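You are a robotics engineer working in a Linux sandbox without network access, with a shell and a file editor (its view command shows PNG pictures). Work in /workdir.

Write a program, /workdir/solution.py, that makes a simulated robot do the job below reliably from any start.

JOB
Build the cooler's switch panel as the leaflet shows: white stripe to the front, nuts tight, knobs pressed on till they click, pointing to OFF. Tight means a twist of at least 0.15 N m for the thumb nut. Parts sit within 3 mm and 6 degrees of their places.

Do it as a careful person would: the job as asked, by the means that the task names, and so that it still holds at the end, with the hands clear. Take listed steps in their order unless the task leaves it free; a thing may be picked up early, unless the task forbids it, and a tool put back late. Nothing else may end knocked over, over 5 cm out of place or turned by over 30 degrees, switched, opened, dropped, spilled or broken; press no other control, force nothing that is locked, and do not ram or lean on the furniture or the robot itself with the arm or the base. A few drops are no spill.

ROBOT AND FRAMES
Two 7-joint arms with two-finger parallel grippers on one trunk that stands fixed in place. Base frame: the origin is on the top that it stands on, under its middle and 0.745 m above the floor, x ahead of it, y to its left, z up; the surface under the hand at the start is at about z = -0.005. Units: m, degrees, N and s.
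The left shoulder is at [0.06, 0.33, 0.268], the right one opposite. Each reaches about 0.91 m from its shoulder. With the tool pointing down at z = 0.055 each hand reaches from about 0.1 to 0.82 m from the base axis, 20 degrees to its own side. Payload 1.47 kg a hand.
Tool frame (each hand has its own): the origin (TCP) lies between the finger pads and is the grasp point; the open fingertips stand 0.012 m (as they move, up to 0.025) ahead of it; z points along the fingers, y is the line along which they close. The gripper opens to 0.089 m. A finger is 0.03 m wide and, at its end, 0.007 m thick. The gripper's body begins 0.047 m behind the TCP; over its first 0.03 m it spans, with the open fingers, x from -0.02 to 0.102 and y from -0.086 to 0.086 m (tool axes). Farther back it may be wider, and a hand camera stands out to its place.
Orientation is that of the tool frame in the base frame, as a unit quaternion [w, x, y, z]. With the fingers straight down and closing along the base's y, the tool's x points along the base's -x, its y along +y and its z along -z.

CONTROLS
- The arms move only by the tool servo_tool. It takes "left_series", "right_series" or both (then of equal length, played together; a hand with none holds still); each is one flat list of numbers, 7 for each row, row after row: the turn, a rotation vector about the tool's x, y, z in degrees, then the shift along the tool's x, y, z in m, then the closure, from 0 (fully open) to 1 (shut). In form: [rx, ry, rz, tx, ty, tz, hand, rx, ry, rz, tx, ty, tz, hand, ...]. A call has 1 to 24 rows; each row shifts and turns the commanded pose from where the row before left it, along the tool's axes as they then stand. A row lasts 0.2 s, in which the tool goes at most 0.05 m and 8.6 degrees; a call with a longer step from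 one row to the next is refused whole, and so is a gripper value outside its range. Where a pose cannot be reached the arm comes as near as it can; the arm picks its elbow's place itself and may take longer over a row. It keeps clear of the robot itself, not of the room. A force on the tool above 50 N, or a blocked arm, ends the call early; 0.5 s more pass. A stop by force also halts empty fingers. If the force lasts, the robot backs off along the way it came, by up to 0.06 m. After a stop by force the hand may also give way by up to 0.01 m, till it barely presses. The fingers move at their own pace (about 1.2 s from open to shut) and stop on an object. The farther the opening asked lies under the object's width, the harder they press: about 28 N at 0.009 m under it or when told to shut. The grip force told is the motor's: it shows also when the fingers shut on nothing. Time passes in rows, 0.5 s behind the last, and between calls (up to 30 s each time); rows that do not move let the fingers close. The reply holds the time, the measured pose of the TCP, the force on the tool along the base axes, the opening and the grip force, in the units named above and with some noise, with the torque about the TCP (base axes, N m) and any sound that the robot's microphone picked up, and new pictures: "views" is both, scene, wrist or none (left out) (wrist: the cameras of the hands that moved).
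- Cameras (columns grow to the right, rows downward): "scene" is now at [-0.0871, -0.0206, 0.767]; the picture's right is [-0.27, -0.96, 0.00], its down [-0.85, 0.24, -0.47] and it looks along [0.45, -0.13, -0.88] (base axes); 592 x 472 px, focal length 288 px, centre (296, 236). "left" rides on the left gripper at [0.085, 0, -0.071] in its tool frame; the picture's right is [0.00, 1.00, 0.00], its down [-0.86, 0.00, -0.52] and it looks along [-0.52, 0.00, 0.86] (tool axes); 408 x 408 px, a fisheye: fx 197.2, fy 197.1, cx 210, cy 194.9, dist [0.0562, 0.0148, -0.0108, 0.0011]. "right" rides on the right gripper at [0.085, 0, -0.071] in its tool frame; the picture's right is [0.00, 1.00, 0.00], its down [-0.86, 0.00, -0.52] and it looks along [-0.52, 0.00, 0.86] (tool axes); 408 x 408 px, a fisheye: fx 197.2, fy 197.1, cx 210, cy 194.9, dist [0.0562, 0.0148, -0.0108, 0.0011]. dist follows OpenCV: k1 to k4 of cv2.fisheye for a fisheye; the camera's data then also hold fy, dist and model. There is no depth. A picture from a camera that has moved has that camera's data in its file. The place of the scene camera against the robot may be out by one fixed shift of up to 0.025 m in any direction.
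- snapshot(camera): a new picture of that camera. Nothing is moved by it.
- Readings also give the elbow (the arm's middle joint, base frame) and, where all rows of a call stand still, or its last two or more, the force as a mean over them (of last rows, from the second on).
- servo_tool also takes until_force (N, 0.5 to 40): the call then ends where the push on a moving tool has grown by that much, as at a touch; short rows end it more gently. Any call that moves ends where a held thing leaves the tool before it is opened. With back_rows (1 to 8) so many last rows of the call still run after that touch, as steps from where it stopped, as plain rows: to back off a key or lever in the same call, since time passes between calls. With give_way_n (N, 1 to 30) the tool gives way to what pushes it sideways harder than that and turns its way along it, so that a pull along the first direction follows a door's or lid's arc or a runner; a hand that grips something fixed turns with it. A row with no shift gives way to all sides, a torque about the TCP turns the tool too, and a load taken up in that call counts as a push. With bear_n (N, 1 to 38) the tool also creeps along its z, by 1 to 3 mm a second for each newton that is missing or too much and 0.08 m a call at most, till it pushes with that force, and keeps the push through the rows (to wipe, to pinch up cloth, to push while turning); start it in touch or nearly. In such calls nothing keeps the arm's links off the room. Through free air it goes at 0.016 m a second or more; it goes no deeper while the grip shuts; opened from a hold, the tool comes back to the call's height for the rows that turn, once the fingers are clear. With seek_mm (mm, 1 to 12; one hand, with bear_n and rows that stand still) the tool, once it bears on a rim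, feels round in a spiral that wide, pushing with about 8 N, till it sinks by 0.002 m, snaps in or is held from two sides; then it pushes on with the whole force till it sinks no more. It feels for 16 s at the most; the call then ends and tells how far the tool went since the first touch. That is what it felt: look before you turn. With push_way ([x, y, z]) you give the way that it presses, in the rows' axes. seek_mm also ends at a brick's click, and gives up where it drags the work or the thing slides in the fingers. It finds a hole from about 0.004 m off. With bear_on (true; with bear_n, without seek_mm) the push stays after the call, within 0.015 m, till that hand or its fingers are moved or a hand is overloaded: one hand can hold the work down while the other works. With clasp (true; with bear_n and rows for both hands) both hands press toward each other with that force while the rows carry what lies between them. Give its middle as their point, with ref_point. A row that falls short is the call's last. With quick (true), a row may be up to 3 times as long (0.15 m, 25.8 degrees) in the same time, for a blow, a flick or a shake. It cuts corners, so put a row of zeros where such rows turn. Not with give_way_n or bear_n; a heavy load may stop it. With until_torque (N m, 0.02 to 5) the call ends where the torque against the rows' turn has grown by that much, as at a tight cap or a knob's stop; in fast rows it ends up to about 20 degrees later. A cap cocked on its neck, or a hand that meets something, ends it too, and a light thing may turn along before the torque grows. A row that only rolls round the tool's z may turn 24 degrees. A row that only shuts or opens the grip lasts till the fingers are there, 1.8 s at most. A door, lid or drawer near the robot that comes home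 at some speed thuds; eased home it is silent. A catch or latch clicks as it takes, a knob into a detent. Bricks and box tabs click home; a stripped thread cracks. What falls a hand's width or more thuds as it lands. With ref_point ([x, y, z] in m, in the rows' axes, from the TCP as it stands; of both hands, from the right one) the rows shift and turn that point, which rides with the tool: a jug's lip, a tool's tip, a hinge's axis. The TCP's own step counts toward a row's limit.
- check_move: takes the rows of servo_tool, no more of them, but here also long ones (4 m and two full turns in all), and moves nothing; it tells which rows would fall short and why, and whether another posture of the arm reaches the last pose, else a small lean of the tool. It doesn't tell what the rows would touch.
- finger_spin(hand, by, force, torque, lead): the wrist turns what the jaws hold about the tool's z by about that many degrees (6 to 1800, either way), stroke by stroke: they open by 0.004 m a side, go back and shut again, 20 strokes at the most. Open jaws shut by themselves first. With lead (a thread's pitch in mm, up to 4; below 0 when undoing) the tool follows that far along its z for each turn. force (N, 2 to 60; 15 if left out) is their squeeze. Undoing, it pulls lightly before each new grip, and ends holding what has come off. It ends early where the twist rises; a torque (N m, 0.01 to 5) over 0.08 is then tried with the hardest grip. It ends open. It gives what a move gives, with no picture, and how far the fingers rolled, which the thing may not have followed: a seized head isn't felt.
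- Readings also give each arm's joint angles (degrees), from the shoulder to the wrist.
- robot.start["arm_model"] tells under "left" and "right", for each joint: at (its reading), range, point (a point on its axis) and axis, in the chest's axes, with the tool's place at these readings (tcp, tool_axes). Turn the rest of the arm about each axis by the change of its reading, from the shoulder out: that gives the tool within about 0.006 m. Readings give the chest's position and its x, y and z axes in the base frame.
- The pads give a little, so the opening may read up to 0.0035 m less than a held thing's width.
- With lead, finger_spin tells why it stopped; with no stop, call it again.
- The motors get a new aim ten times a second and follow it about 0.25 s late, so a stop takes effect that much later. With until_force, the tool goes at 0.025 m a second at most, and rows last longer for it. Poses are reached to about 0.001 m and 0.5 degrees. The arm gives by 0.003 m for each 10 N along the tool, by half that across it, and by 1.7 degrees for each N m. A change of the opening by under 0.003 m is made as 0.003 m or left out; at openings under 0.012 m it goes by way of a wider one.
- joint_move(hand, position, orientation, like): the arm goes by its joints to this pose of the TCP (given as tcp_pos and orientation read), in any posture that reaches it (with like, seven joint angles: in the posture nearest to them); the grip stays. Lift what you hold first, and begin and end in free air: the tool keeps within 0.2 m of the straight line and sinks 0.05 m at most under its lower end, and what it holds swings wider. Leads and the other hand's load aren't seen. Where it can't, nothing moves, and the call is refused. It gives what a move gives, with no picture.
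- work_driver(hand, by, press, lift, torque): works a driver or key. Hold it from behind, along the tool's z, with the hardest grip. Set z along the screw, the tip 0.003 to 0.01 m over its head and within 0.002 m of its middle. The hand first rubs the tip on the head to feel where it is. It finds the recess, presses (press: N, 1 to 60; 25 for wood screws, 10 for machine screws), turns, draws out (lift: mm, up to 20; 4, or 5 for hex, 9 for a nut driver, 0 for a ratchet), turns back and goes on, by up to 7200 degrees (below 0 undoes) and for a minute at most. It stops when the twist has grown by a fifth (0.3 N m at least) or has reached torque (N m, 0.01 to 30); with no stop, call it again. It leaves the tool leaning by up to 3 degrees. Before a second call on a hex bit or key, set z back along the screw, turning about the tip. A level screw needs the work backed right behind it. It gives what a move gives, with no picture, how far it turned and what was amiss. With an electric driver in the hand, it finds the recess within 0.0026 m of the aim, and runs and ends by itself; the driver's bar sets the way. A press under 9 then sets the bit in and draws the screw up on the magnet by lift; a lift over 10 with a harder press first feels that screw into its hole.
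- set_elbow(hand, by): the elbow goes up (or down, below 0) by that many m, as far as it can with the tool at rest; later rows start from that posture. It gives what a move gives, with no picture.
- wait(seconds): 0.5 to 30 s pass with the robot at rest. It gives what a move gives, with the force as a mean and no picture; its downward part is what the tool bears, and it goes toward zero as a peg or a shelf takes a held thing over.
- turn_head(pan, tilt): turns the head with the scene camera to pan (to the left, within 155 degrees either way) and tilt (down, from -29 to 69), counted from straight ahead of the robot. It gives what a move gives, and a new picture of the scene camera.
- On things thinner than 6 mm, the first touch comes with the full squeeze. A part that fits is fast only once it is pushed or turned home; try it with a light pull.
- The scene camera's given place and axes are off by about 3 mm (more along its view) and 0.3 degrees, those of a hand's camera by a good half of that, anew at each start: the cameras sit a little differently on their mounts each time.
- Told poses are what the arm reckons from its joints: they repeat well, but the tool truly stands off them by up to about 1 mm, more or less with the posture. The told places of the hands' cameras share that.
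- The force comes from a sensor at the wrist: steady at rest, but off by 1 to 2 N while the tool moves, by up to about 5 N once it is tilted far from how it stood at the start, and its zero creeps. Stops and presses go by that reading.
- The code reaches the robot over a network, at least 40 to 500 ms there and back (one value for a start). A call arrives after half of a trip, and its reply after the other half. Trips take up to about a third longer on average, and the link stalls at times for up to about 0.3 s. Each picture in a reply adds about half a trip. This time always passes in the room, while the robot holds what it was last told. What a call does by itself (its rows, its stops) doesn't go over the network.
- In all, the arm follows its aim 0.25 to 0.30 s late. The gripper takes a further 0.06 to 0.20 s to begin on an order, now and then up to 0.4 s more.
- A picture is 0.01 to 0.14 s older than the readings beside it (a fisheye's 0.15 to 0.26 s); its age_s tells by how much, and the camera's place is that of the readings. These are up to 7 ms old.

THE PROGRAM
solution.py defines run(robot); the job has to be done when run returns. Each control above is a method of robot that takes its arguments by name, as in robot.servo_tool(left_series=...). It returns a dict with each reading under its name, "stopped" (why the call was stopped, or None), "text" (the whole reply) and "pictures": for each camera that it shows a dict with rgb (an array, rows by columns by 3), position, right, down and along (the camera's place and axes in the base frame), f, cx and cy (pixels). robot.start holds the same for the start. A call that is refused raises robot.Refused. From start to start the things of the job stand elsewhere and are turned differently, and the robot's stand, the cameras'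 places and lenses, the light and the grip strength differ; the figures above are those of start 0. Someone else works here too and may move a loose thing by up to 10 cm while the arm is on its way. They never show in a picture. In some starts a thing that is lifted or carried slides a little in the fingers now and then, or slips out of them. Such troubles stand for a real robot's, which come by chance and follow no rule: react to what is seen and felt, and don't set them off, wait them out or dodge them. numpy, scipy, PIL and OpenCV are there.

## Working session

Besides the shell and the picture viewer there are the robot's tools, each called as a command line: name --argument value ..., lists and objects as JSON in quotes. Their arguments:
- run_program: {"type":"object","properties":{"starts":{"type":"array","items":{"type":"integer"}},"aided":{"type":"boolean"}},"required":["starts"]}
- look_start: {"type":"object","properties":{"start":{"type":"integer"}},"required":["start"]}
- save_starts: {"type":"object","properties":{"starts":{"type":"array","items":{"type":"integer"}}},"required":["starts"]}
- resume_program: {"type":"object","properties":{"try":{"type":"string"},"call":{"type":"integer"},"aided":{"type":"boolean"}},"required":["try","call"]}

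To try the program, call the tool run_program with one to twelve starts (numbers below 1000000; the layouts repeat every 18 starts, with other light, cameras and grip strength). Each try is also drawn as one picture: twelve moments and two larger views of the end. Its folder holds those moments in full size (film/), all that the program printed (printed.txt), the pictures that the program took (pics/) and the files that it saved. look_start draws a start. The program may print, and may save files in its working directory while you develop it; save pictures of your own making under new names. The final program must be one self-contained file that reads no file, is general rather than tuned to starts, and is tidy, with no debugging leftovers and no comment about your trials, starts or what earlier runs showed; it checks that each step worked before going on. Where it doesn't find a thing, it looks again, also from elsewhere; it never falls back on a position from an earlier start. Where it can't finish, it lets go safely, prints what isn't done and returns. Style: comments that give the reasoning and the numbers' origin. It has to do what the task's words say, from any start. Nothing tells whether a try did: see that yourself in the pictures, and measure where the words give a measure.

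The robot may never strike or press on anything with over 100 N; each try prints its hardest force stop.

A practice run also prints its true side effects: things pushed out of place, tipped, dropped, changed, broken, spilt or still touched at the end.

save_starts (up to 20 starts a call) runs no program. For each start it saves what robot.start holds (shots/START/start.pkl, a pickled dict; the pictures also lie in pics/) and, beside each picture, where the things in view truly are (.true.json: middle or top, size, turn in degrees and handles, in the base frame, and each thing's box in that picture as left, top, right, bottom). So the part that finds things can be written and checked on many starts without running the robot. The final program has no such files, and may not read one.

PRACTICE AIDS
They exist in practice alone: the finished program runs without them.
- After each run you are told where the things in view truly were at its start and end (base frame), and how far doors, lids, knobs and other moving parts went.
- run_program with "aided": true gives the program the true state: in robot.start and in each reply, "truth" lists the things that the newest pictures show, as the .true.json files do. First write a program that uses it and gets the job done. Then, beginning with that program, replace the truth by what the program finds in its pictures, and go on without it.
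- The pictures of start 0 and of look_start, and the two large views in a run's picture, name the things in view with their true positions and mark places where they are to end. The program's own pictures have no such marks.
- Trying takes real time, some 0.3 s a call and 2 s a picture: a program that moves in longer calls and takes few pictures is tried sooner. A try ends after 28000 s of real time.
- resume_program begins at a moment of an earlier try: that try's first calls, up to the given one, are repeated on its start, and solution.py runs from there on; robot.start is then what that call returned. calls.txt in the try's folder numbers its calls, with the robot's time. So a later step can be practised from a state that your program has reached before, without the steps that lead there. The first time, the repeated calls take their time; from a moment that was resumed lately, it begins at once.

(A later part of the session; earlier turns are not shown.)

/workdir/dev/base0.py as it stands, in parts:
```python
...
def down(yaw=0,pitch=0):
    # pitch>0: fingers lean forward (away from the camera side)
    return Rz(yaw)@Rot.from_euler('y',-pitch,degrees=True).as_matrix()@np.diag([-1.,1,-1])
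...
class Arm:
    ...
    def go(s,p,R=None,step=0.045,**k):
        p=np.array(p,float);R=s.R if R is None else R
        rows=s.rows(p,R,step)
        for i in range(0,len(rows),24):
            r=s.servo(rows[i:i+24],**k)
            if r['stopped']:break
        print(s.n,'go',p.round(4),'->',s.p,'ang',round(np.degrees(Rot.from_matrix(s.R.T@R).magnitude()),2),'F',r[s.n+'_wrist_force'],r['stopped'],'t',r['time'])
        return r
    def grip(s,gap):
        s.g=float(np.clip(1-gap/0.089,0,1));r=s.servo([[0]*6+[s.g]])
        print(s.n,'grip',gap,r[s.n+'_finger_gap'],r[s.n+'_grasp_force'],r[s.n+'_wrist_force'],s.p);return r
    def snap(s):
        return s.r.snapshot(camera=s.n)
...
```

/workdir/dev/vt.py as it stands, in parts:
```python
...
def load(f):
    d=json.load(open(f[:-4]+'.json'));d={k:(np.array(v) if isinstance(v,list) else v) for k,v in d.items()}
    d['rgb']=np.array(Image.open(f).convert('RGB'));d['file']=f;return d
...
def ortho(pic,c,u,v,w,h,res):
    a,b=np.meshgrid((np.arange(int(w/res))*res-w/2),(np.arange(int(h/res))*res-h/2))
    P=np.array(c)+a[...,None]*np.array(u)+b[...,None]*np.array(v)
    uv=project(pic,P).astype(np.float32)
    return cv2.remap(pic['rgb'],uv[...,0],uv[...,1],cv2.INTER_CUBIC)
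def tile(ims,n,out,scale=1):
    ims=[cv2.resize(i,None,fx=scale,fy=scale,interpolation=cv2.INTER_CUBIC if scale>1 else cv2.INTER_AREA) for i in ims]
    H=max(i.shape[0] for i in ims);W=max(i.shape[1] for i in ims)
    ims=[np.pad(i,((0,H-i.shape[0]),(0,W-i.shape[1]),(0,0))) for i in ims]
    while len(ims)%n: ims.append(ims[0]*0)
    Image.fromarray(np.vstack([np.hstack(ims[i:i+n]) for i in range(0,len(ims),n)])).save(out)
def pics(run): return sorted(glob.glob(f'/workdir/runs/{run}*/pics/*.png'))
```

View /tmp/b.png

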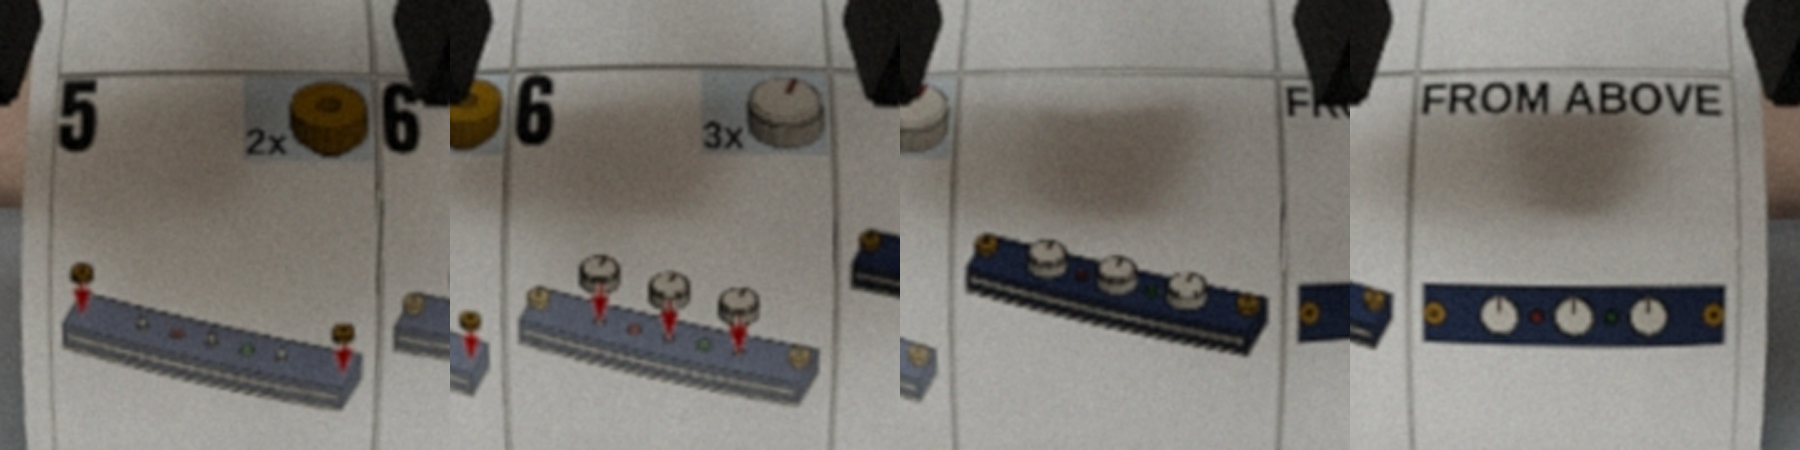

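View /tmp/c.png

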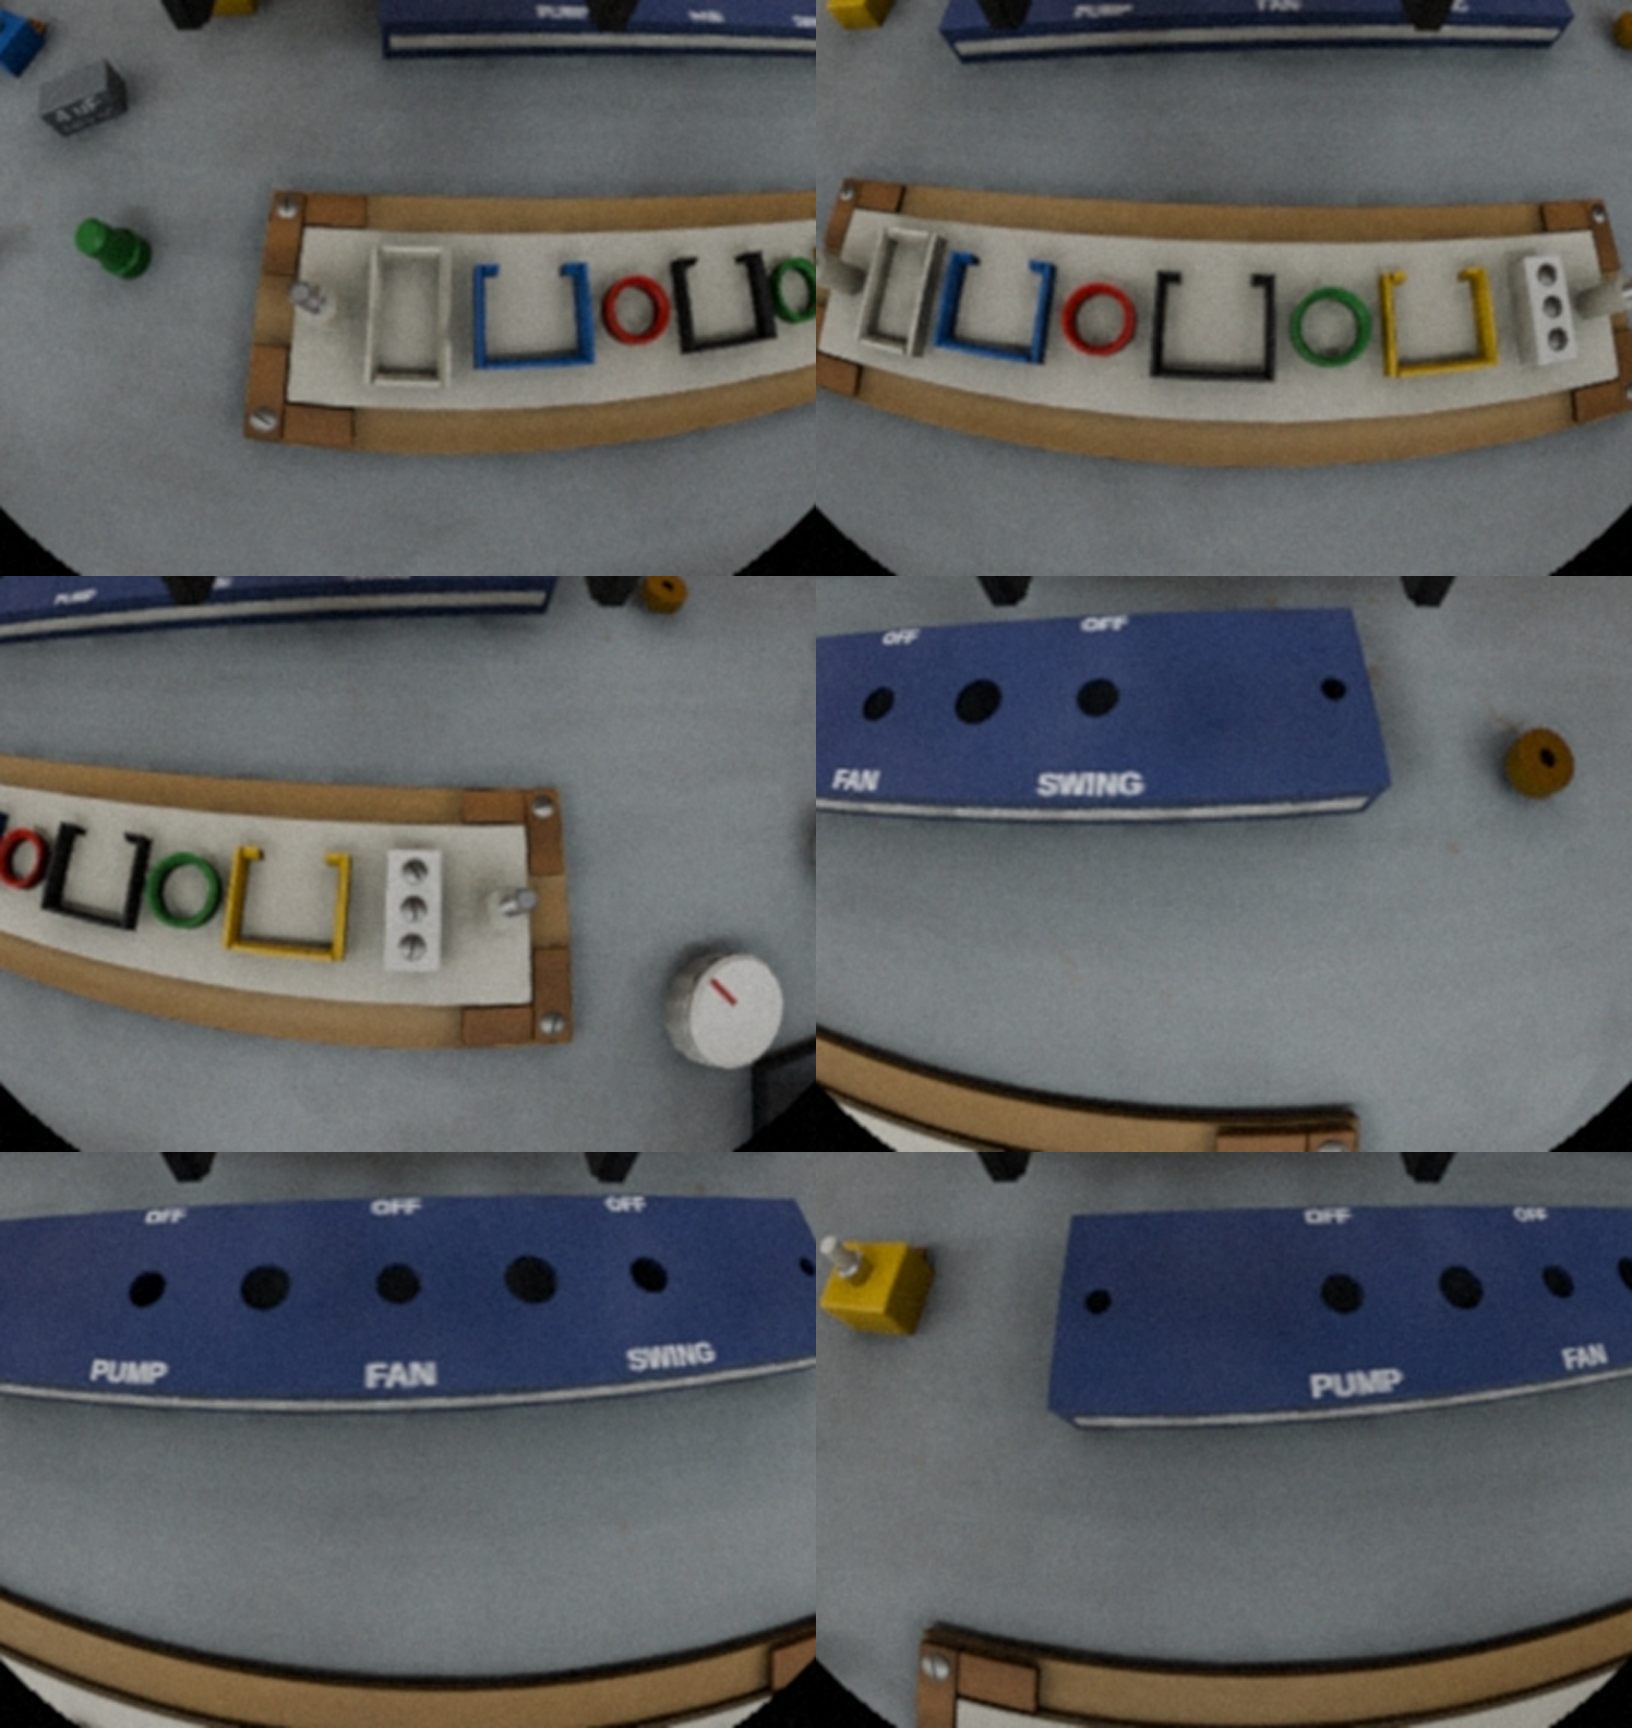

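View /tmp/d.png

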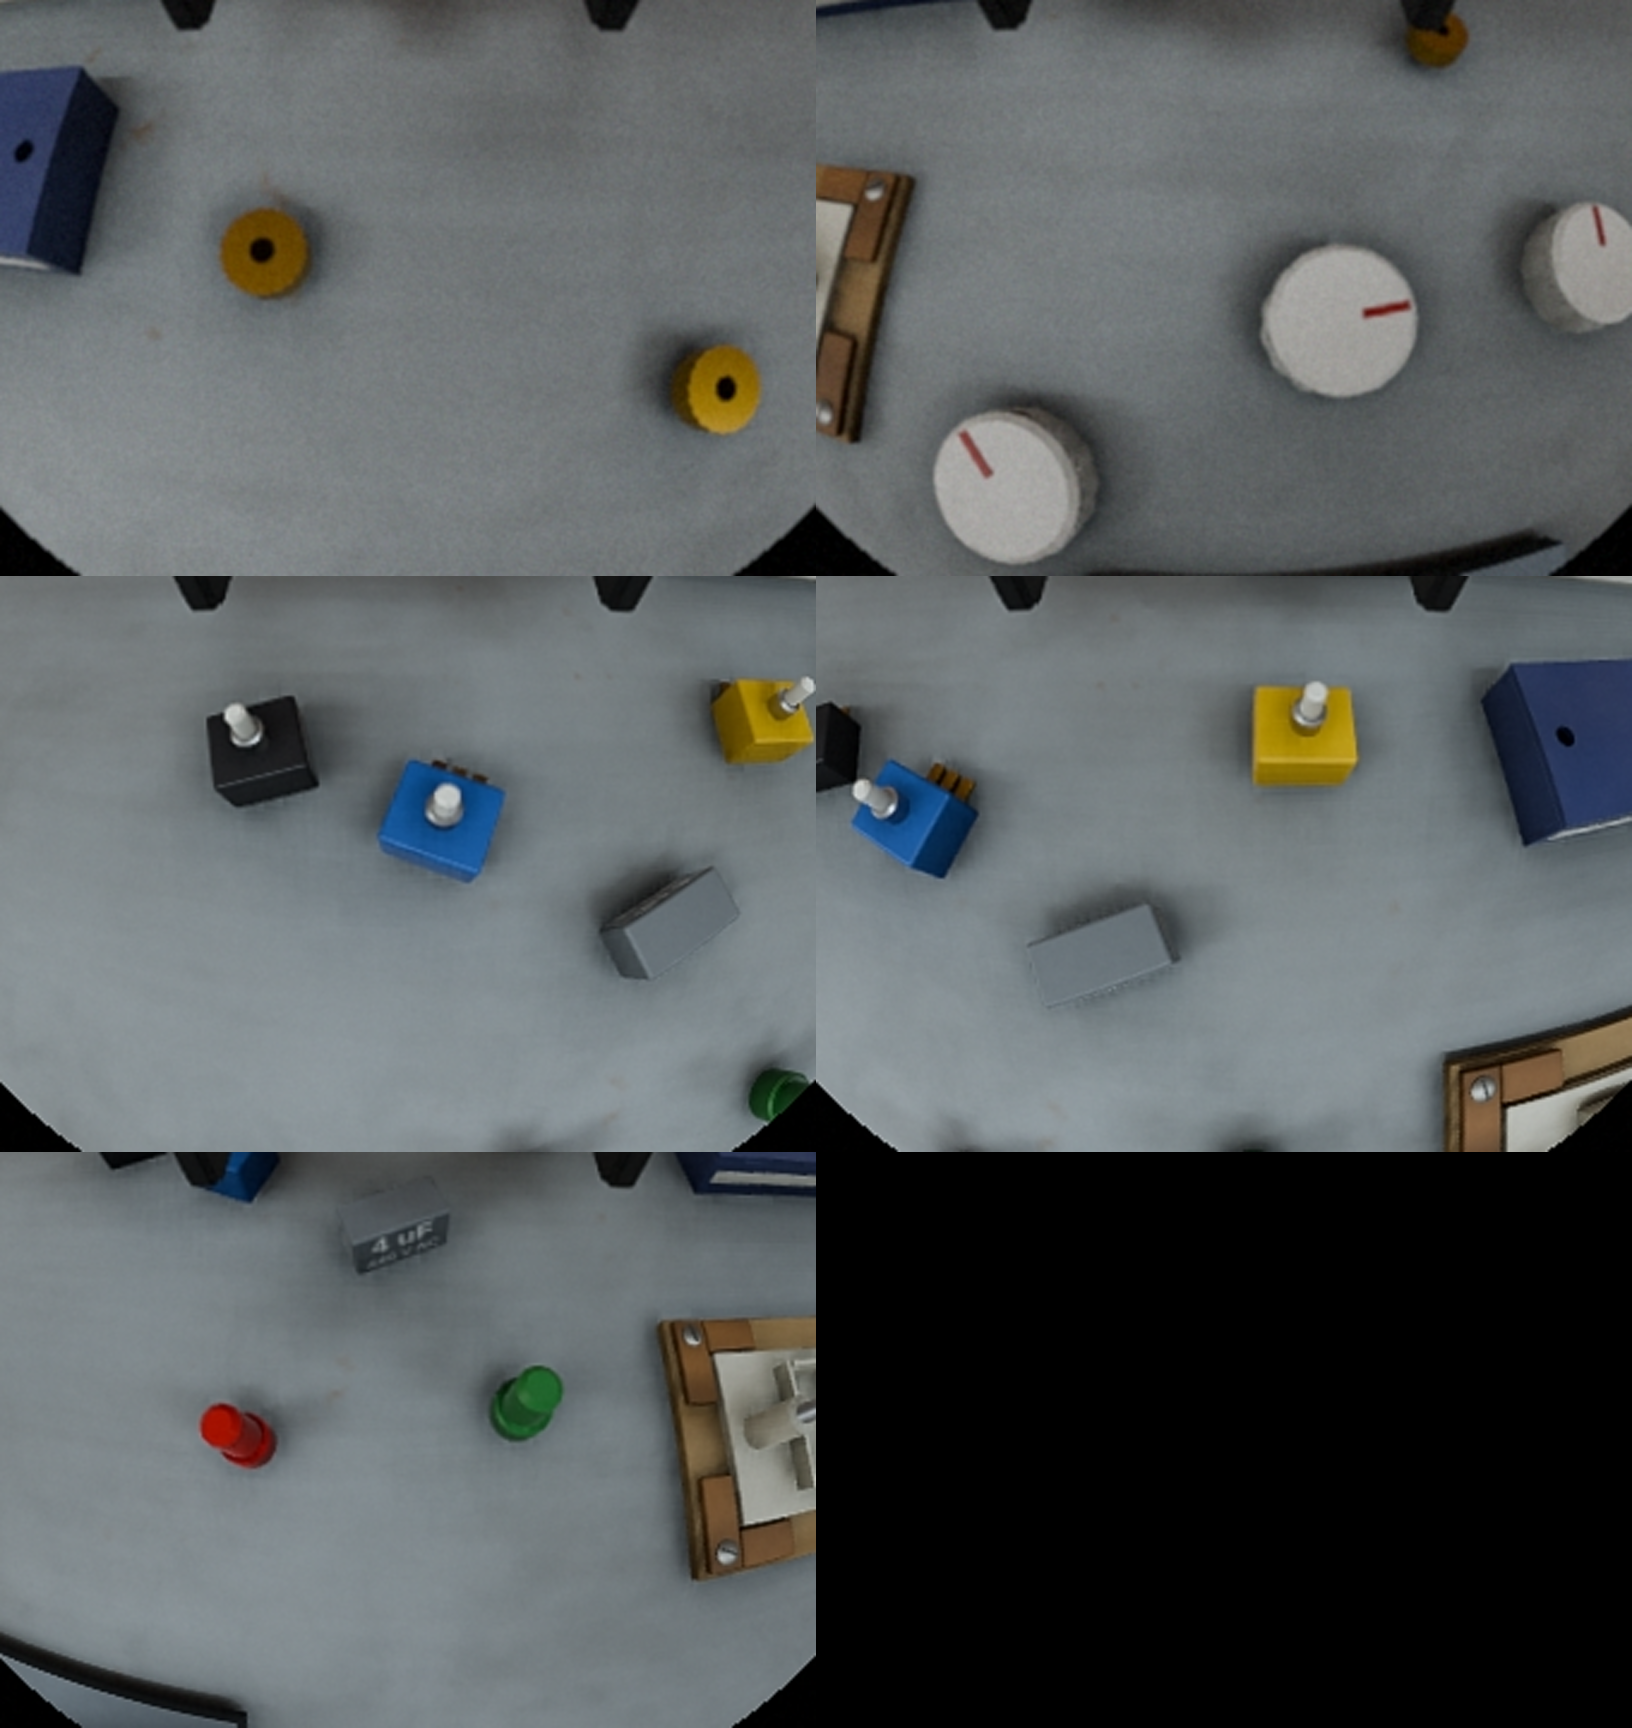

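View /workdir/runs/002_start12/film.png

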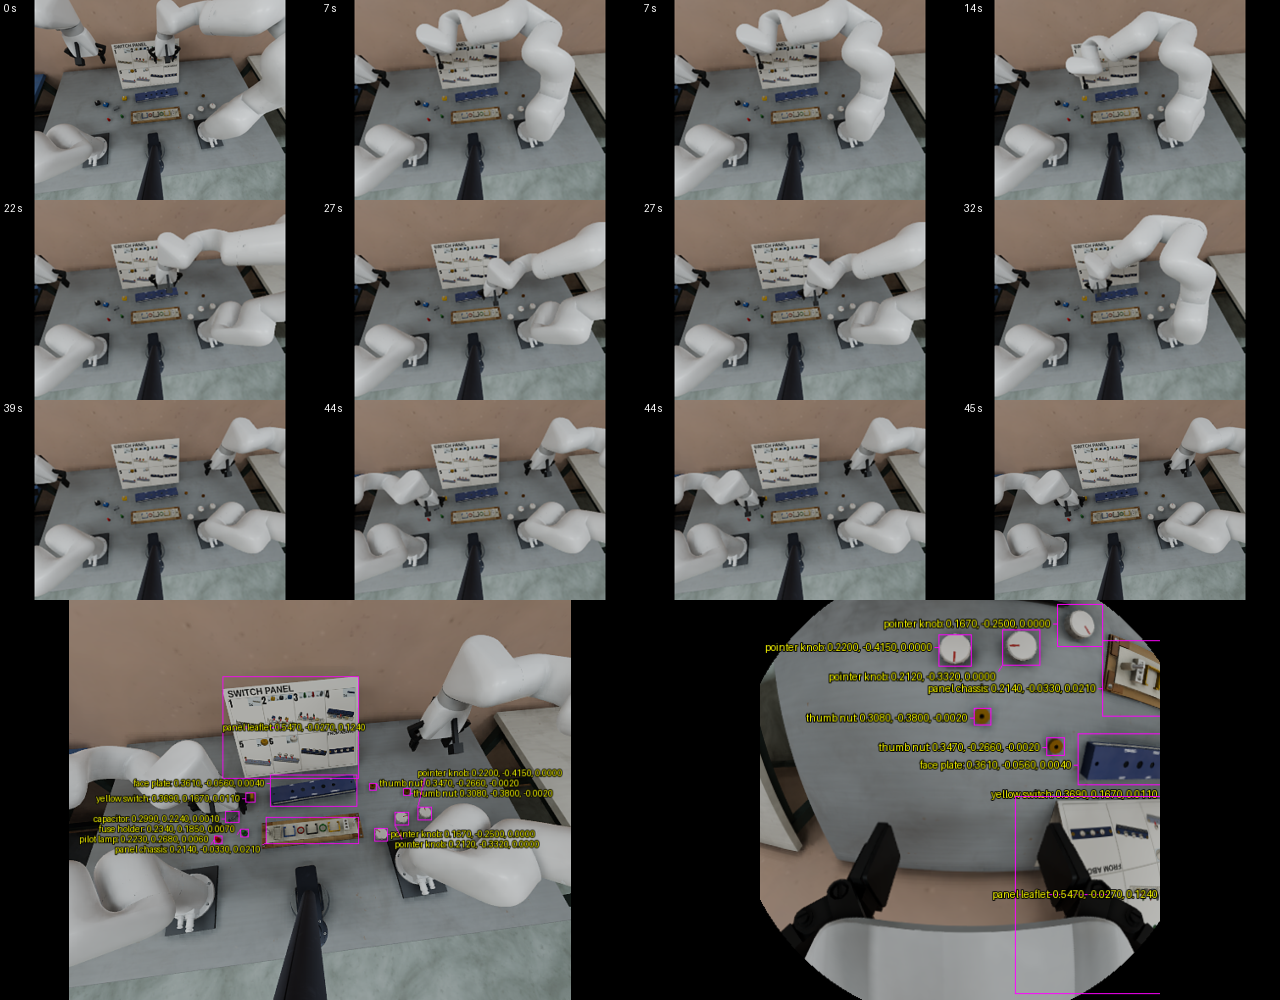

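look_start --start 7

```text
time: 0.0
left_tcp_pos: [0.3897, -0.0383, 0.3071]
left_orientation: [0.0, 0.0, 1.0, 0.0]
left_wrist_force: [0.0, 0.0, 0.0]
left_torque: [0.0, 0.0, 0.0]
left_finger_gap: 0.0888
left_grasp_force: 0.1
left_joint angles: [38.0, 2.9, 10.5, 100.5, -0.6, 76.6, -131.4]
left_elbow: [0.1069, 0.2812, 0.5578]
right_tcp_pos: [0.3608, -0.4888, 0.3356]
right_orientation: [0.0, 0.0, 1.0, 0.0]
right_wrist_force: [0.0, 0.0, 0.0]
right_torque: [0.0, 0.0, 0.0]
right_finger_gap: 0.0888
right_grasp_force: 0.1
right_joint angles: [-56.1, -29.5, 21.4, 124.7, 10.4, 83.2, 141.5]
right_elbow: [0.0191, -0.235, 0.5469]
chest position: [0.0001, -0.0001, 0.2681]
chest axes: [[1.0, -0.0001, 0.0], [0.0001, 1.0, 0.0], [0.0, 0.0, 1.0]]
head pan, tilt: [0.1, 68.6]
pictures: runs/003_start7/pics/000_scene.png, runs/003_start7/pics/000_right.png, runs/003_start7/pics/000_left.png
```

```bash
cd /workdir/dev; cat > kin0.py <<'E'
import pickle,numpy as np
from scipy.spatial.transform import Rotation as Rot
np.set_printoptions(precision=4,suppress=True,linewidth=160)
def fk(m,q):
    R=np.eye(3);t=np.zeros(3);P=[];A=[]
    for i in range(7):
        p=np.array(m['point'][i]);a=np.array(m['axis'][i]);a=a/np.linalg.norm(a)
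        P.append(R@p+t);A.append(R@a)
        Ri=Rot.from_rotvec(a*np.radians(q[i]-m['at'][i])).as_matrix()
        t=t+R@(p-Ri@p);R=R@Ri
    return np.array(P),np.array(A),R@np.array(m['tcp'])+t,R@np.array(m['tool_axes']).T
if __name__=='__main__':
  for s in (0,12):
    d=pickle.load(open(f'/workdir/shots/{s}/start.pkl','rb'))
    for h in ('left','right'):
        P,A,p,R=fk(d['arm_model'][h],np.zeros(7));print(h);print(np.hstack([P,A]));print(p);print(R)
E
python3 kin0.py
cat > e2.py <<'E'
def look_R(d,up=(0,0,1)):
    d=np.array(d,float);d/=np.linalg.norm(d)
    yaw=np.degrees(np.arctan2(d[1],d[0]));pitch=np.degrees(np.arccos(-d[2]))-31
    return down(yaw,pitch)
def run(robot):
    L=Arm(robot,'left');R=Arm(robot,'right')
    L.go([0.3,0.1,0.3],down(-90,0))
    L.go([0.2,0.05,0.25],down(-170,0));L.snap()
    L.go([0.15,0.0,0.1],down(-180,0));L.snap()
    L.go([0.2,0.0,0.35],down(-180,40));L.snap()
    L.go([0.25,0.1,0.3],down(-90,0))
    R.go([0.3,-0.4,0.3],down(60,0))
    R.go([0.25,-0.2,0.3],down(90,55));R.snap()
    L.go([0.25,0.1,0.3],down(0,0));R.snap()
    L.grip(0.02);R.snap()
    L.go([0.25,0.1,0.3],down(-90,0));R.snap()
    R.go([0.2,-0.12,0.2],down(90,0))
    R.go([0.05,-0.12,0.2],down(90,0));print(R.last['text']);R.snap()
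    R.go([-0.1,-0.12,0.15],down(90,0));print(R.last['text']);R.snap()
    R.go([-0.1,-0.12,0.3],down(90,40));R.snap()
    R.go([-0.2,-0.12,0.15],down(45,0))
    R.go([-0.2,0,0.1],down(0,0));R.snap()
    for yaw in (0,-45,45,90):
        rows=R.rows(np.array([-0.108,0.018,0.02]),down(yaw,0))
        r=robot.check_move(right_series=[float(x) for r in rows for x in r]);print(yaw,r)
    for pan,tilt in ((45,69),(90,50),(-90,50),(150,60)):
        robot.turn_head(pan=pan,tilt=tilt)
E
cat base0.py e2.py > ../solution.py
```

```text
left
[[ 0.06    0.33    0.      0.      0.     -1.    ]
 [ 0.06    0.33    0.      0.      1.      0.    ]
 [ 0.06    0.33    0.293   0.     -0.     -1.    ]
 [ 0.1125  0.33    0.2931 -0.      1.     -0.    ]
 [ 0.035   0.33    0.6355 -0.     -0.     -1.    ]
 [ 0.035   0.33    0.6355 -0.0002  1.     -0.0001]
 [-0.041   0.33    0.7325  0.     -0.     -1.    ]]
[-0.041   0.33    0.8823]
[[-1.      0.0001 -0.    ]
 [-0.0001 -1.      0.    ]
 [-0.      0.      1.    ]]
right
[[ 0.06   -0.33    0.      0.      0.      1.    ]
 [ 0.06   -0.33    0.      0.      1.      0.    ]
 [ 0.06   -0.33    0.293   0.     -0.      1.    ]
 [ 0.1125 -0.33    0.293   0.0001  1.      0.    ]
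 [ 0.035  -0.33    0.6355  0.0002 -0.0001  1.    ]
 [ 0.035  -0.33    0.6355  0.0001  1.      0.0001]
 [-0.041  -0.3301  0.7325  0.0002 -0.0001  1.    ]]
[-0.0409 -0.3301  0.8823]
[[-1.     -0.0002  0.0002]
 [ 0.0002 -1.     -0.0001]
 [ 0.0002 -0.0001  1.    ]]
left
[[ 0.06    0.33    0.      0.      0.     -1.    ]
 [ 0.06    0.33    0.      0.0001  1.      0.    ]
 [ 0.0601  0.33    0.2931 -0.0001  0.     -1.    ]
 [ 0.1125  0.33    0.293  -0.      1.     -0.    ]
 [ 0.035   0.3301  0.6355 -0.0001 -0.     -1.    ]
 [ 0.035   0.3301  0.6355 -0.0001  1.     -0.    ]
 [-0.0409  0.33    0.7325 -0.0002  0.     -1.    ]]
[-0.0408  0.33    0.8823]
[[-1.      0.0001  0.0002]
 [-0.0001 -1.     -0.    ]
 [ 0.0002 -0.      1.    ]]
right
[[ 0.06   -0.33    0.      0.      0.      1.    ]
 [ 0.06   -0.33    0.     -0.0001  1.      0.    ]
 [ 0.06   -0.33    0.2931 -0.      0.0001  1.    ]
 [ 0.1125 -0.33    0.293  -0.      1.      0.    ]
 [ 0.035  -0.33    0.6355  0.0001  0.      1.    ]
 [ 0.035  -0.33    0.6355  0.      1.      0.    ]
 [-0.041  -0.33    0.7325  0.0001 -0.0001  1.    ]]
[-0.041  -0.33    0.8823]
[[-1.      0.      0.0001]
 [-0.     -1.     -0.0001]
 [ 0.0001 -0.0001  1.    ]]
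```

run_program --starts '[7]'

```text
start 7: the program ran to its end; ended at 42 s after 35 calls; force stops 0; side effects: pressed on back wall east with the arm or base; picture: runs/004_start7/film.png
truly, at the start (base frame, m): blue switch middle [0.022, -0.089, 0.014], turned -43.0 degrees; black switch middle [-0.108, 0.018, 0.014], turned -180.0 degrees; yellow switch middle [0.086, -0.118, 0.014], turned -10.0 degrees; capacitor middle [0.319, -0.29, 0.004], turned -122.0 degrees; pilot lamp middle [0.047, 0.226, 0.009], turned 18.0 degrees; fuse holder middle [0.043, -0.159, 0.01], turned -118.0 degrees; face plate middle [0.368, -0.086, 0.007], turned -27.0 degrees; thumb nut middle [0.5, -0.24, 0.001], turned 50.0 degrees; thumb nut middle [0.586, -0.334, 0.001], turned 70.0 degrees; pointer knob middle [0.402, -0.337, 0.003], turned 19.0 degrees; pointer knob middle [0.51, -0.378, 0.003], turned 177.0 degrees; pointer knob middle [0.656, -0.353, 0.003], turned -13.0 degrees; panel leaflet middle [0.542, 0.015, 0.126], turned -40.0 degrees; panel chassis middle [0.281, -0.163, 0.024], turned -44.0 degrees
truly, at the end (base frame, m): blue switch middle [0.022, -0.089, 0.014], turned -43.0 degrees; black switch middle [-0.108, 0.018, 0.014], turned -180.0 degrees; yellow switch middle [0.086, -0.118, 0.014], turned -10.0 degrees; capacitor middle [0.319, -0.29, 0.004], turned -122.0 degrees; pilot lamp middle [0.047, 0.226, 0.009], turned 18.0 degrees; fuse holder middle [0.043, -0.159, 0.01], turned -118.0 degrees; face plate middle [0.368, -0.086, 0.007], turned -27.0 degrees; thumb nut middle [0.5, -0.24, 0.001], turned 50.0 degrees; thumb nut middle [0.586, -0.334, 0.001], turned 70.0 degrees; pointer knob middle [0.402, -0.337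, 0.003], turned 19.0 degrees; pointer knob middle [0.51, -0.378, 0.003], turned 177.0 degrees; pointer knob middle [0.656, -0.353, 0.003], turned -13.0 degrees; panel leaflet middle [0.542, 0.015, 0.126], turned -40.0 degrees; panel chassis middle [0.281, -0.163, 0.024], turned -44.0 degrees
4, -0.1] None t 29.5
right go [-0.2  -0.12  0.15] -> [-0.1074 -0.1199  0.2877] ang 54.61 F [1.4, -0.4, 0.1] None t 30.4
right go [-0.2  0.   0.1] -> [-0.1077 -0.118   0.2867] ang 91.65 F [1.1, -0.7, 0.3] None t 31.2
0 {'stopped': None, 'text': 'right hand would fall short: row 1, 2, 3, 4, 5, 6, 7, 8, 9, 10, 11, 12 (row 1: joint 2, 7 at its end (1 is at the shoulder); short by 0.022 m and 7.0 degrees; no clear posture reaches the last pose from here; it does with the tool turned by [-11.0, 11.0, 0.0] degrees about the base axes)', 'right hand would fall short': 'row 1, 2, 3, 4, 5, 6, 7, 8, 9, 10, 11, 12 (row 1: joint 2, 7 at its end (1 is at the shoulder); short by 0.022 m and 7.0 degrees; no clear posture reaches the last pose from here; it does with the tool turned by [-11.0, 11.0, 0.0] degrees about the base axes)', 'pictures': {}}
-45 {'stopped': None, 'text': 'right hand would fall short: row 1, 2, 3, 4, 5, 6, 7, 8, 9, 10, 11, 12, 13, 14, 15, 16, 17 (row 1: joint 2, 7 at its end (1 is at the shoulder); short by 0.017 m and 7.0 degrees; another posture of the arm reaches the last pose)', 'right hand would fall short': 'row 1, 2, 3, 4, 5, 6, 7, 8, 9, 10, 11, 12, 13, 14, 15, 16, 17 (row 1: joint 2, 7 at its end (1 is at the shoulder); short by 0.017 m and 7.0 degrees; another posture of the arm reaches the last pose)', 'pictures': {}}
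45 {'stopped': None, 'text': 'right hand would fall short: row 1, 2, 3, 4, 5, 6, 7 (row 1: joint 2, 7 at its end (1 is at the shoulder); short by 0.031 m and 6.0 degrees; no clear posture reaches the last pose from here; it does with the tool turned by [-11.0, -11.0, 0.0] degrees about the base axes)', 'right hand would fall short': 'row 1, 2, 3, 4, 5, 6, 7 (row 1: joint 2, 7 at its end (1 is at the shoulder); short by 0.031 m and 6.0 degrees; no clear posture reaches the last pose from here; it does with the tool turned by [-11.0, -11.0, 0.0] degrees about the base axes)', 'pictures': {}}
90 {'stopped': None, 'text': "right hand would fall short: row 6, 7 (row 6: the arm would meet the robot's body; short by 0.027 m and 3.0 degrees; no clear posture reaches the last pose from here; it does with the tool turned by [0.0, -30.0, 0.0] degrees about the base axes)", 'right hand would fall short': "row 6, 7 (row 6: the arm would meet the robot's body; short by 0.027 m and 3.0 degrees; no clear posture reaches the last pose from here; it does with the tool turned by [0.0, -30.0, 0.0] degrees about the base axes)", 'pictures': {}}
```

```bash
cd /workdir/dev; grep -E " go |joint|grip " ../runs/004*/printed.txt | grep -v "fall short" | cut -c1-200; python3 -c "
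from vt import *
P=[load(f) for f in pics('004')]
P=[p for p in P if '000_' not in p['file']]
tile([p['rgb'][::-1,::-1] for p in P if 'dist' in p],4,'/tmp/b.png',1.1)
tile([p['rgb'] for p in P if 'dist' not in p],2,'/tmp/c.png',1)
"
```

```text
left go [0.3 0.1 0.3] -> [0.3188 0.0574 0.302 ] ang 23.54 F [0.1, 0.0, 0.0] stopped in row 11 (left hand): the arm was blocked (forearm on something outside); the commanded pose is now the measured on
left go [0.2  0.05 0.25] -> [0.3091 0.0486 0.3013] ang 102.12 F [0.1, -0.2, 0.1] stopped in row 2 (left hand): the arm was blocked (forearm on something outside); the commanded pose is now the measure
left go [0.15 0.   0.1 ] -> [0.3002 0.0404 0.2958] ang 109.23 F [0.3, 0.0, 0.1] stopped in row 2 (left hand): the arm was blocked (forearm on something outside); the commanded pose is now the measured
left go [0.2  0.   0.35] -> [0.2905 0.0314 0.2979] ang 112.88 F [0.2, 0.1, 0.0] stopped in row 2 (left hand): the arm was blocked (forearm on something outside); the commanded pose is now the measured
left go [0.25 0.1  0.3 ] -> [0.2815 0.0283 0.2985] ang 15.88 F [0.0, 0.0, 0.1] stopped in row 2 (left hand): the arm was blocked (forearm on something outside); the commanded pose is now the measured 
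right go [ 0.3 -0.4  0.3] -> [ 0.3002 -0.3996  0.2993] ang 0.11 F [0.4, -0.1, 0.8] None t 15.0
right go [ 0.25 -0.2   0.3 ] -> [ 0.2494 -0.2002  0.3009] ang 0.18 F [1.8, -0.5, 0.3] None t 17.1
left go [0.25 0.1  0.3 ] -> [0.2804 0.0337 0.2985] ang 68.86 F [0.1, 0.0, -0.1] stopped in row 3 (left hand): the arm was blocked (forearm on something outside); the commanded pose is now the measured
left grip 0.02 0.0195 0.1 [0.0, 0.0, 0.2] [0.2804 0.0336 0.2985]
left go [0.25 0.1  0.3 ] -> [0.2805 0.0348 0.2984] ang 20.68 F [0.4, -0.2, -0.1] stopped in row 2 (left hand): the arm was blocked (forearm on something outside); the commanded pose is now the measure
right go [ 0.2  -0.12  0.2 ] -> [ 0.1995 -0.1207  0.1998] ang 0.16 F [-0.3, 0.4, 0.0] None t 23.8
right go [ 0.05 -0.12  0.2 ] -> [ 0.05   -0.1201  0.1999] ang 0.33 F [0.3, 0.2, 0.7] None t 25.9
left_joint angles: [116.1, -35.6, -46.9, 125.4, -28.3, 82.4, -170.0]
right_joint angles: [42.2, -73.4, 38.1, 160.7, 36.1, 88.6, 144.0]
right joints allow a turn about the tool's z of: [0.0, -360.0]
right go [-0.1  -0.12  0.15] -> [-0.101 -0.12   0.152] ang 0.4 F [0.4, 0.4, 0.7] None t 27.7
left_joint angles: [116.1, -35.6, -46.9, 125.4, -28.3, 82.4, -170.0]
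right_joint angles: [64.8, -67.3, 56.3, 158.0, 51.5, 80.5, 173.2]
right joints allow a turn about the tool's z of: [10.0, -360.0]
right go [-0.1  -0.12  0.3 ] -> [-0.0993 -0.1209  0.2994] ang 0.66 F [1.2, -0.4, -0.1] None t 29.5
right go [-0.2  -0.12  0.15] -> [-0.1074 -0.1199  0.2877] ang 54.61 F [1.4, -0.4, 0.1] None t 30.4
right go [-0.2  0.   0.1] -> [-0.1077 -0.118   0.2867] ang 91.65 F [1.1, -0.7, 0.3] None t 31.2
```

View /tmp/b.png

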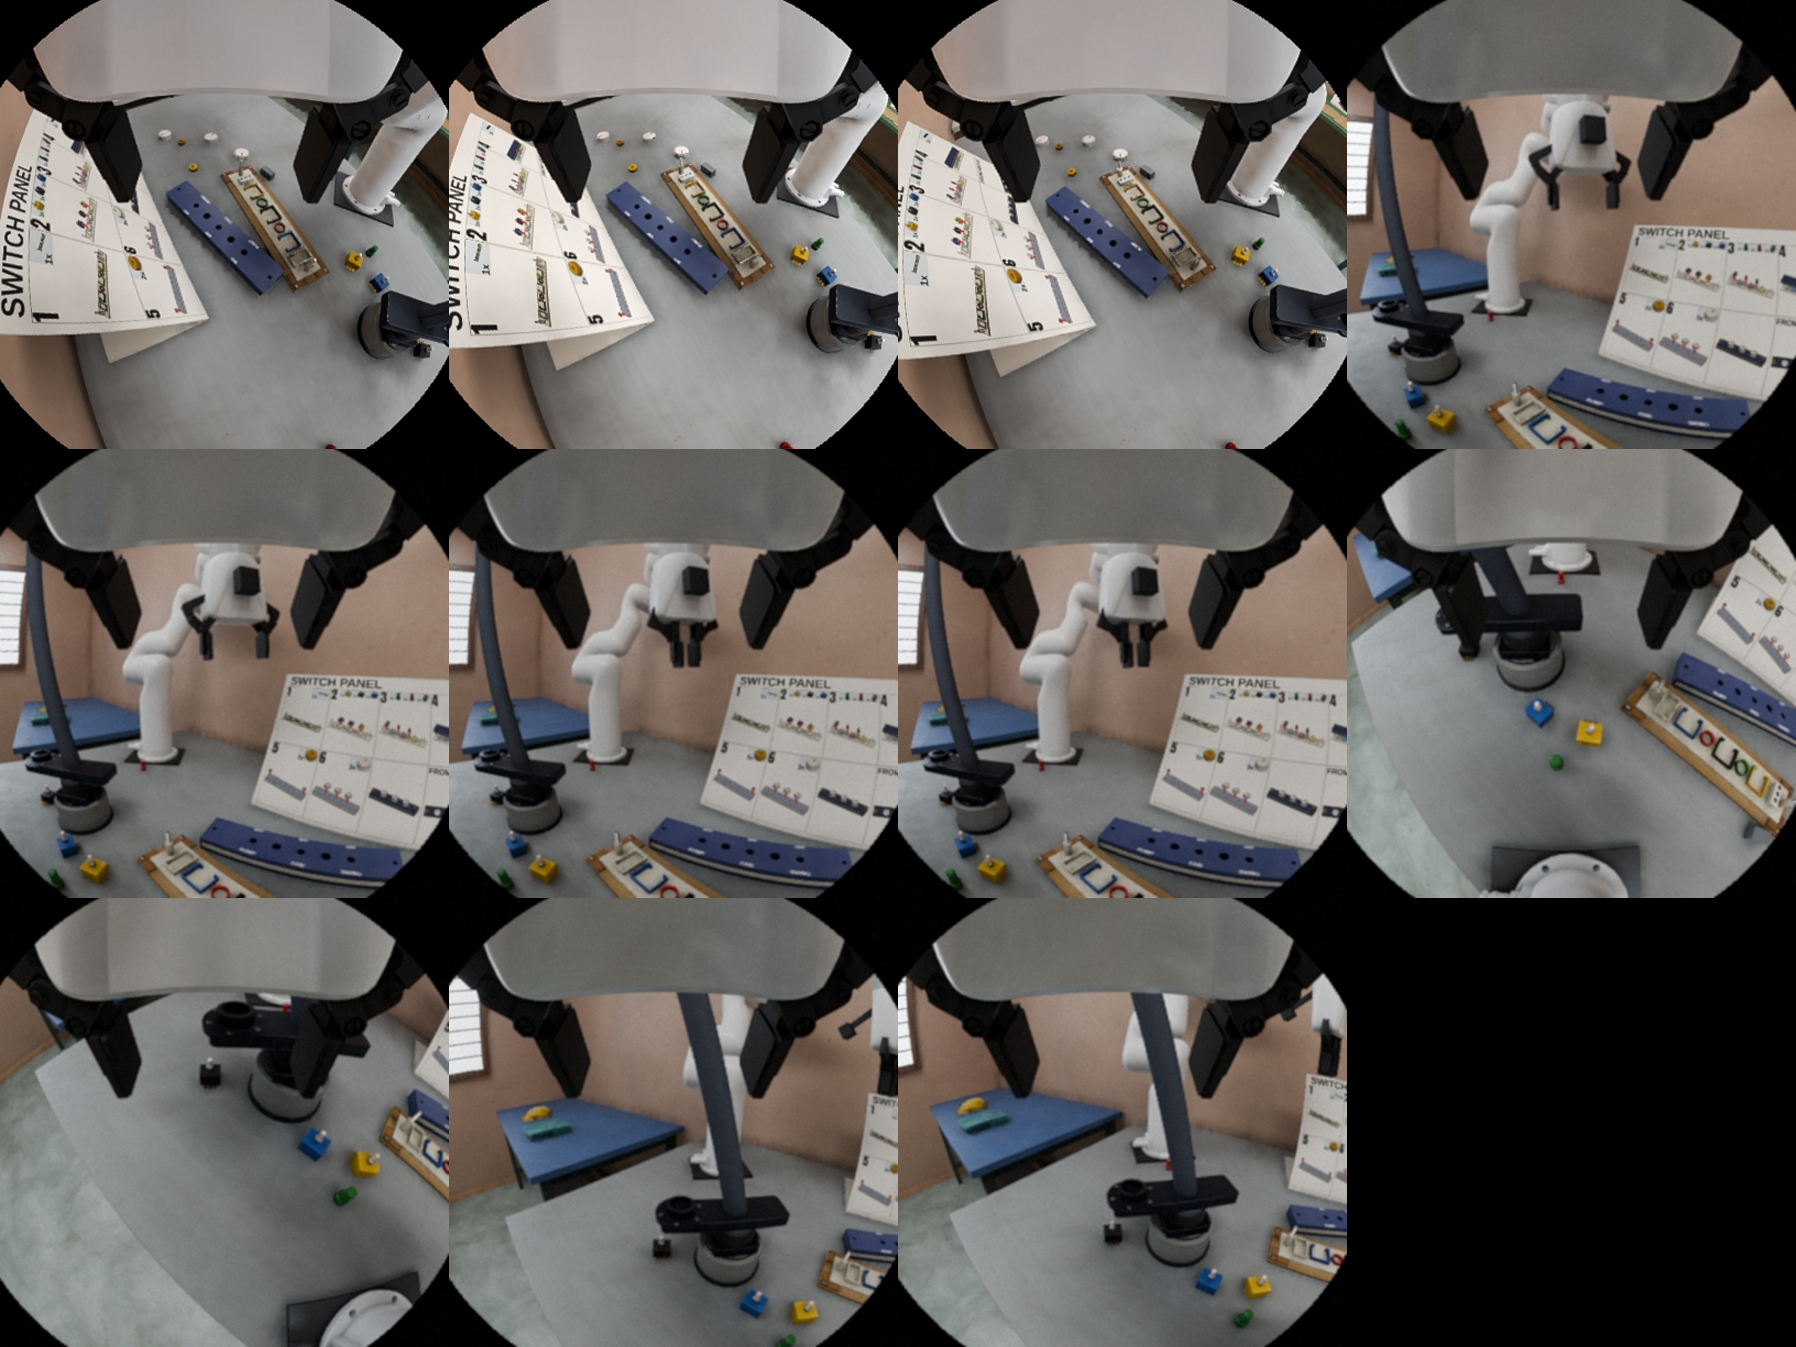

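View /tmp/c.png

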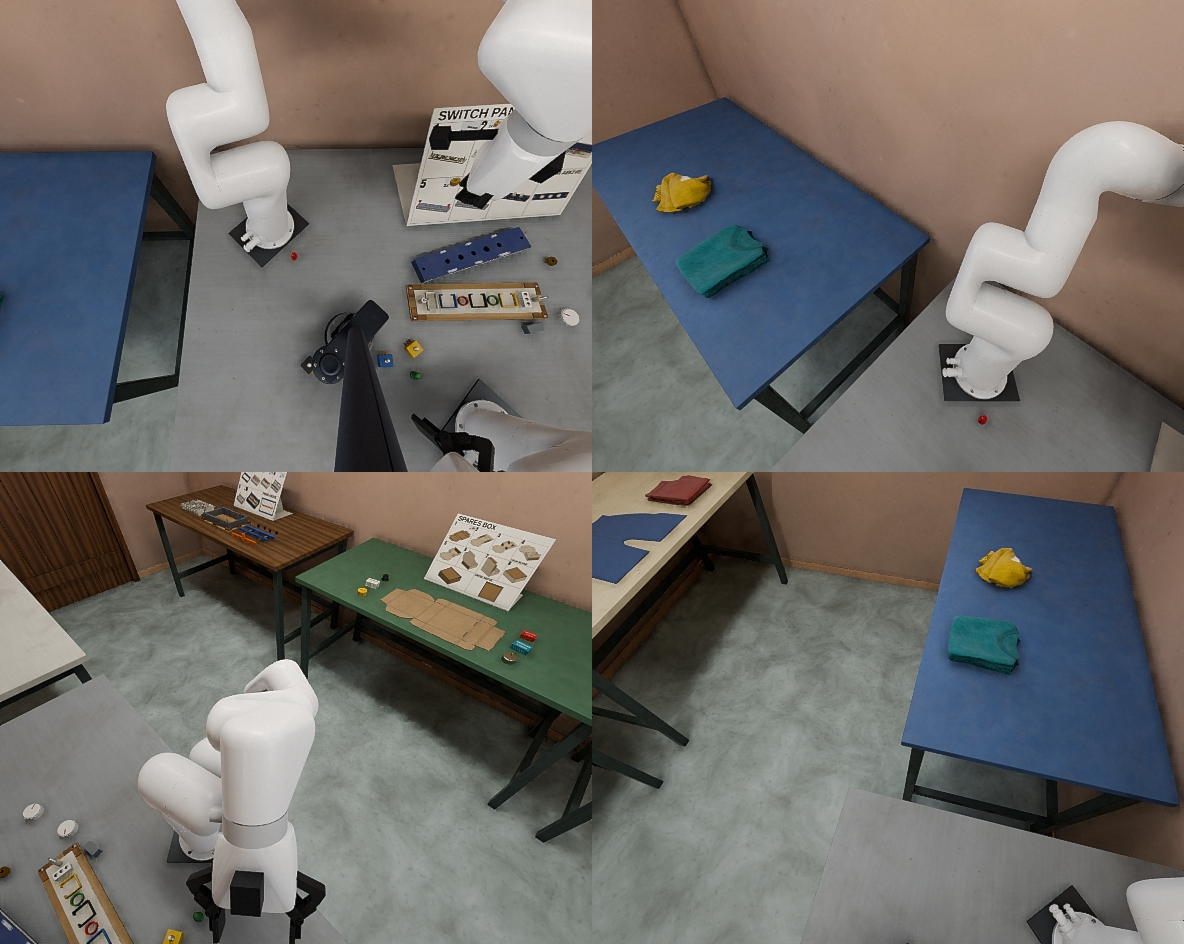

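```bash
cd /workdir/dev; cat > /tmp/a.py <<'E'
from vt import *
P=[load(f) for f in pics('002')]
P=[p for p in P if '000_' not in p['file']]
a=np.radians(-92);u=np.array([np.cos(a),np.sin(a),0]);v=np.array([-np.sin(a),np.cos(a),0])
def grid(im,x0,y0,res):
    im=im.copy();H,W=im.shape[:2]
    for x in range(-160,161,10):
        c=int(round((x/1000-x0)/res+W/2))
        if 0<=c<W: im[::4,c]=(255,0,255);cv2.putText(im,str(x),(c-10,12),0,0.4,(255,255,0))
    for y in range(-60,61,10):
        c=int(round(-(y/1000-y0)/res+H/2))
        if 0<=c<H: im[c,::4]=(255,0,255);cv2.putText(im,str(y),(0,c),0,0.4,(255,255,0))
    return im
ims=[]
for p,x in zip(P[9:12],(-0.1,0,0.1)):
    ims.append(grid(ortho(p,np.array([0.214,-0.033,0.0])+x*u,u,-v,0.14,0.09,0.00016),x,0,0.00016))
a=np.radians(-88);u=np.array([np.cos(a),np.sin(a),0]);v=np.array([-np.sin(a),np.cos(a),0])
for p,x in zip(P[12:15],(0.1,0,-0.1)):
    ims.append(grid(ortho(p,np.array([0.361,-0.056,0.017])+x*u,u,-v,0.14,0.09,0.00016),x,0,0.00016))
tile(ims,2,'/tmp/b.png')
E
PYTHONPATH=. python3 /tmp/a.py
```

```text
Traceback (most recent call last):
  File "/tmp/a.py", line 1, in <module>
    from vt import *
  File "/workdir/dev/vt.py", line 1, in <module>
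    import numpy as np, json, cv2, glob, os
ModuleNotFoundError: No module named 'cv2'
```

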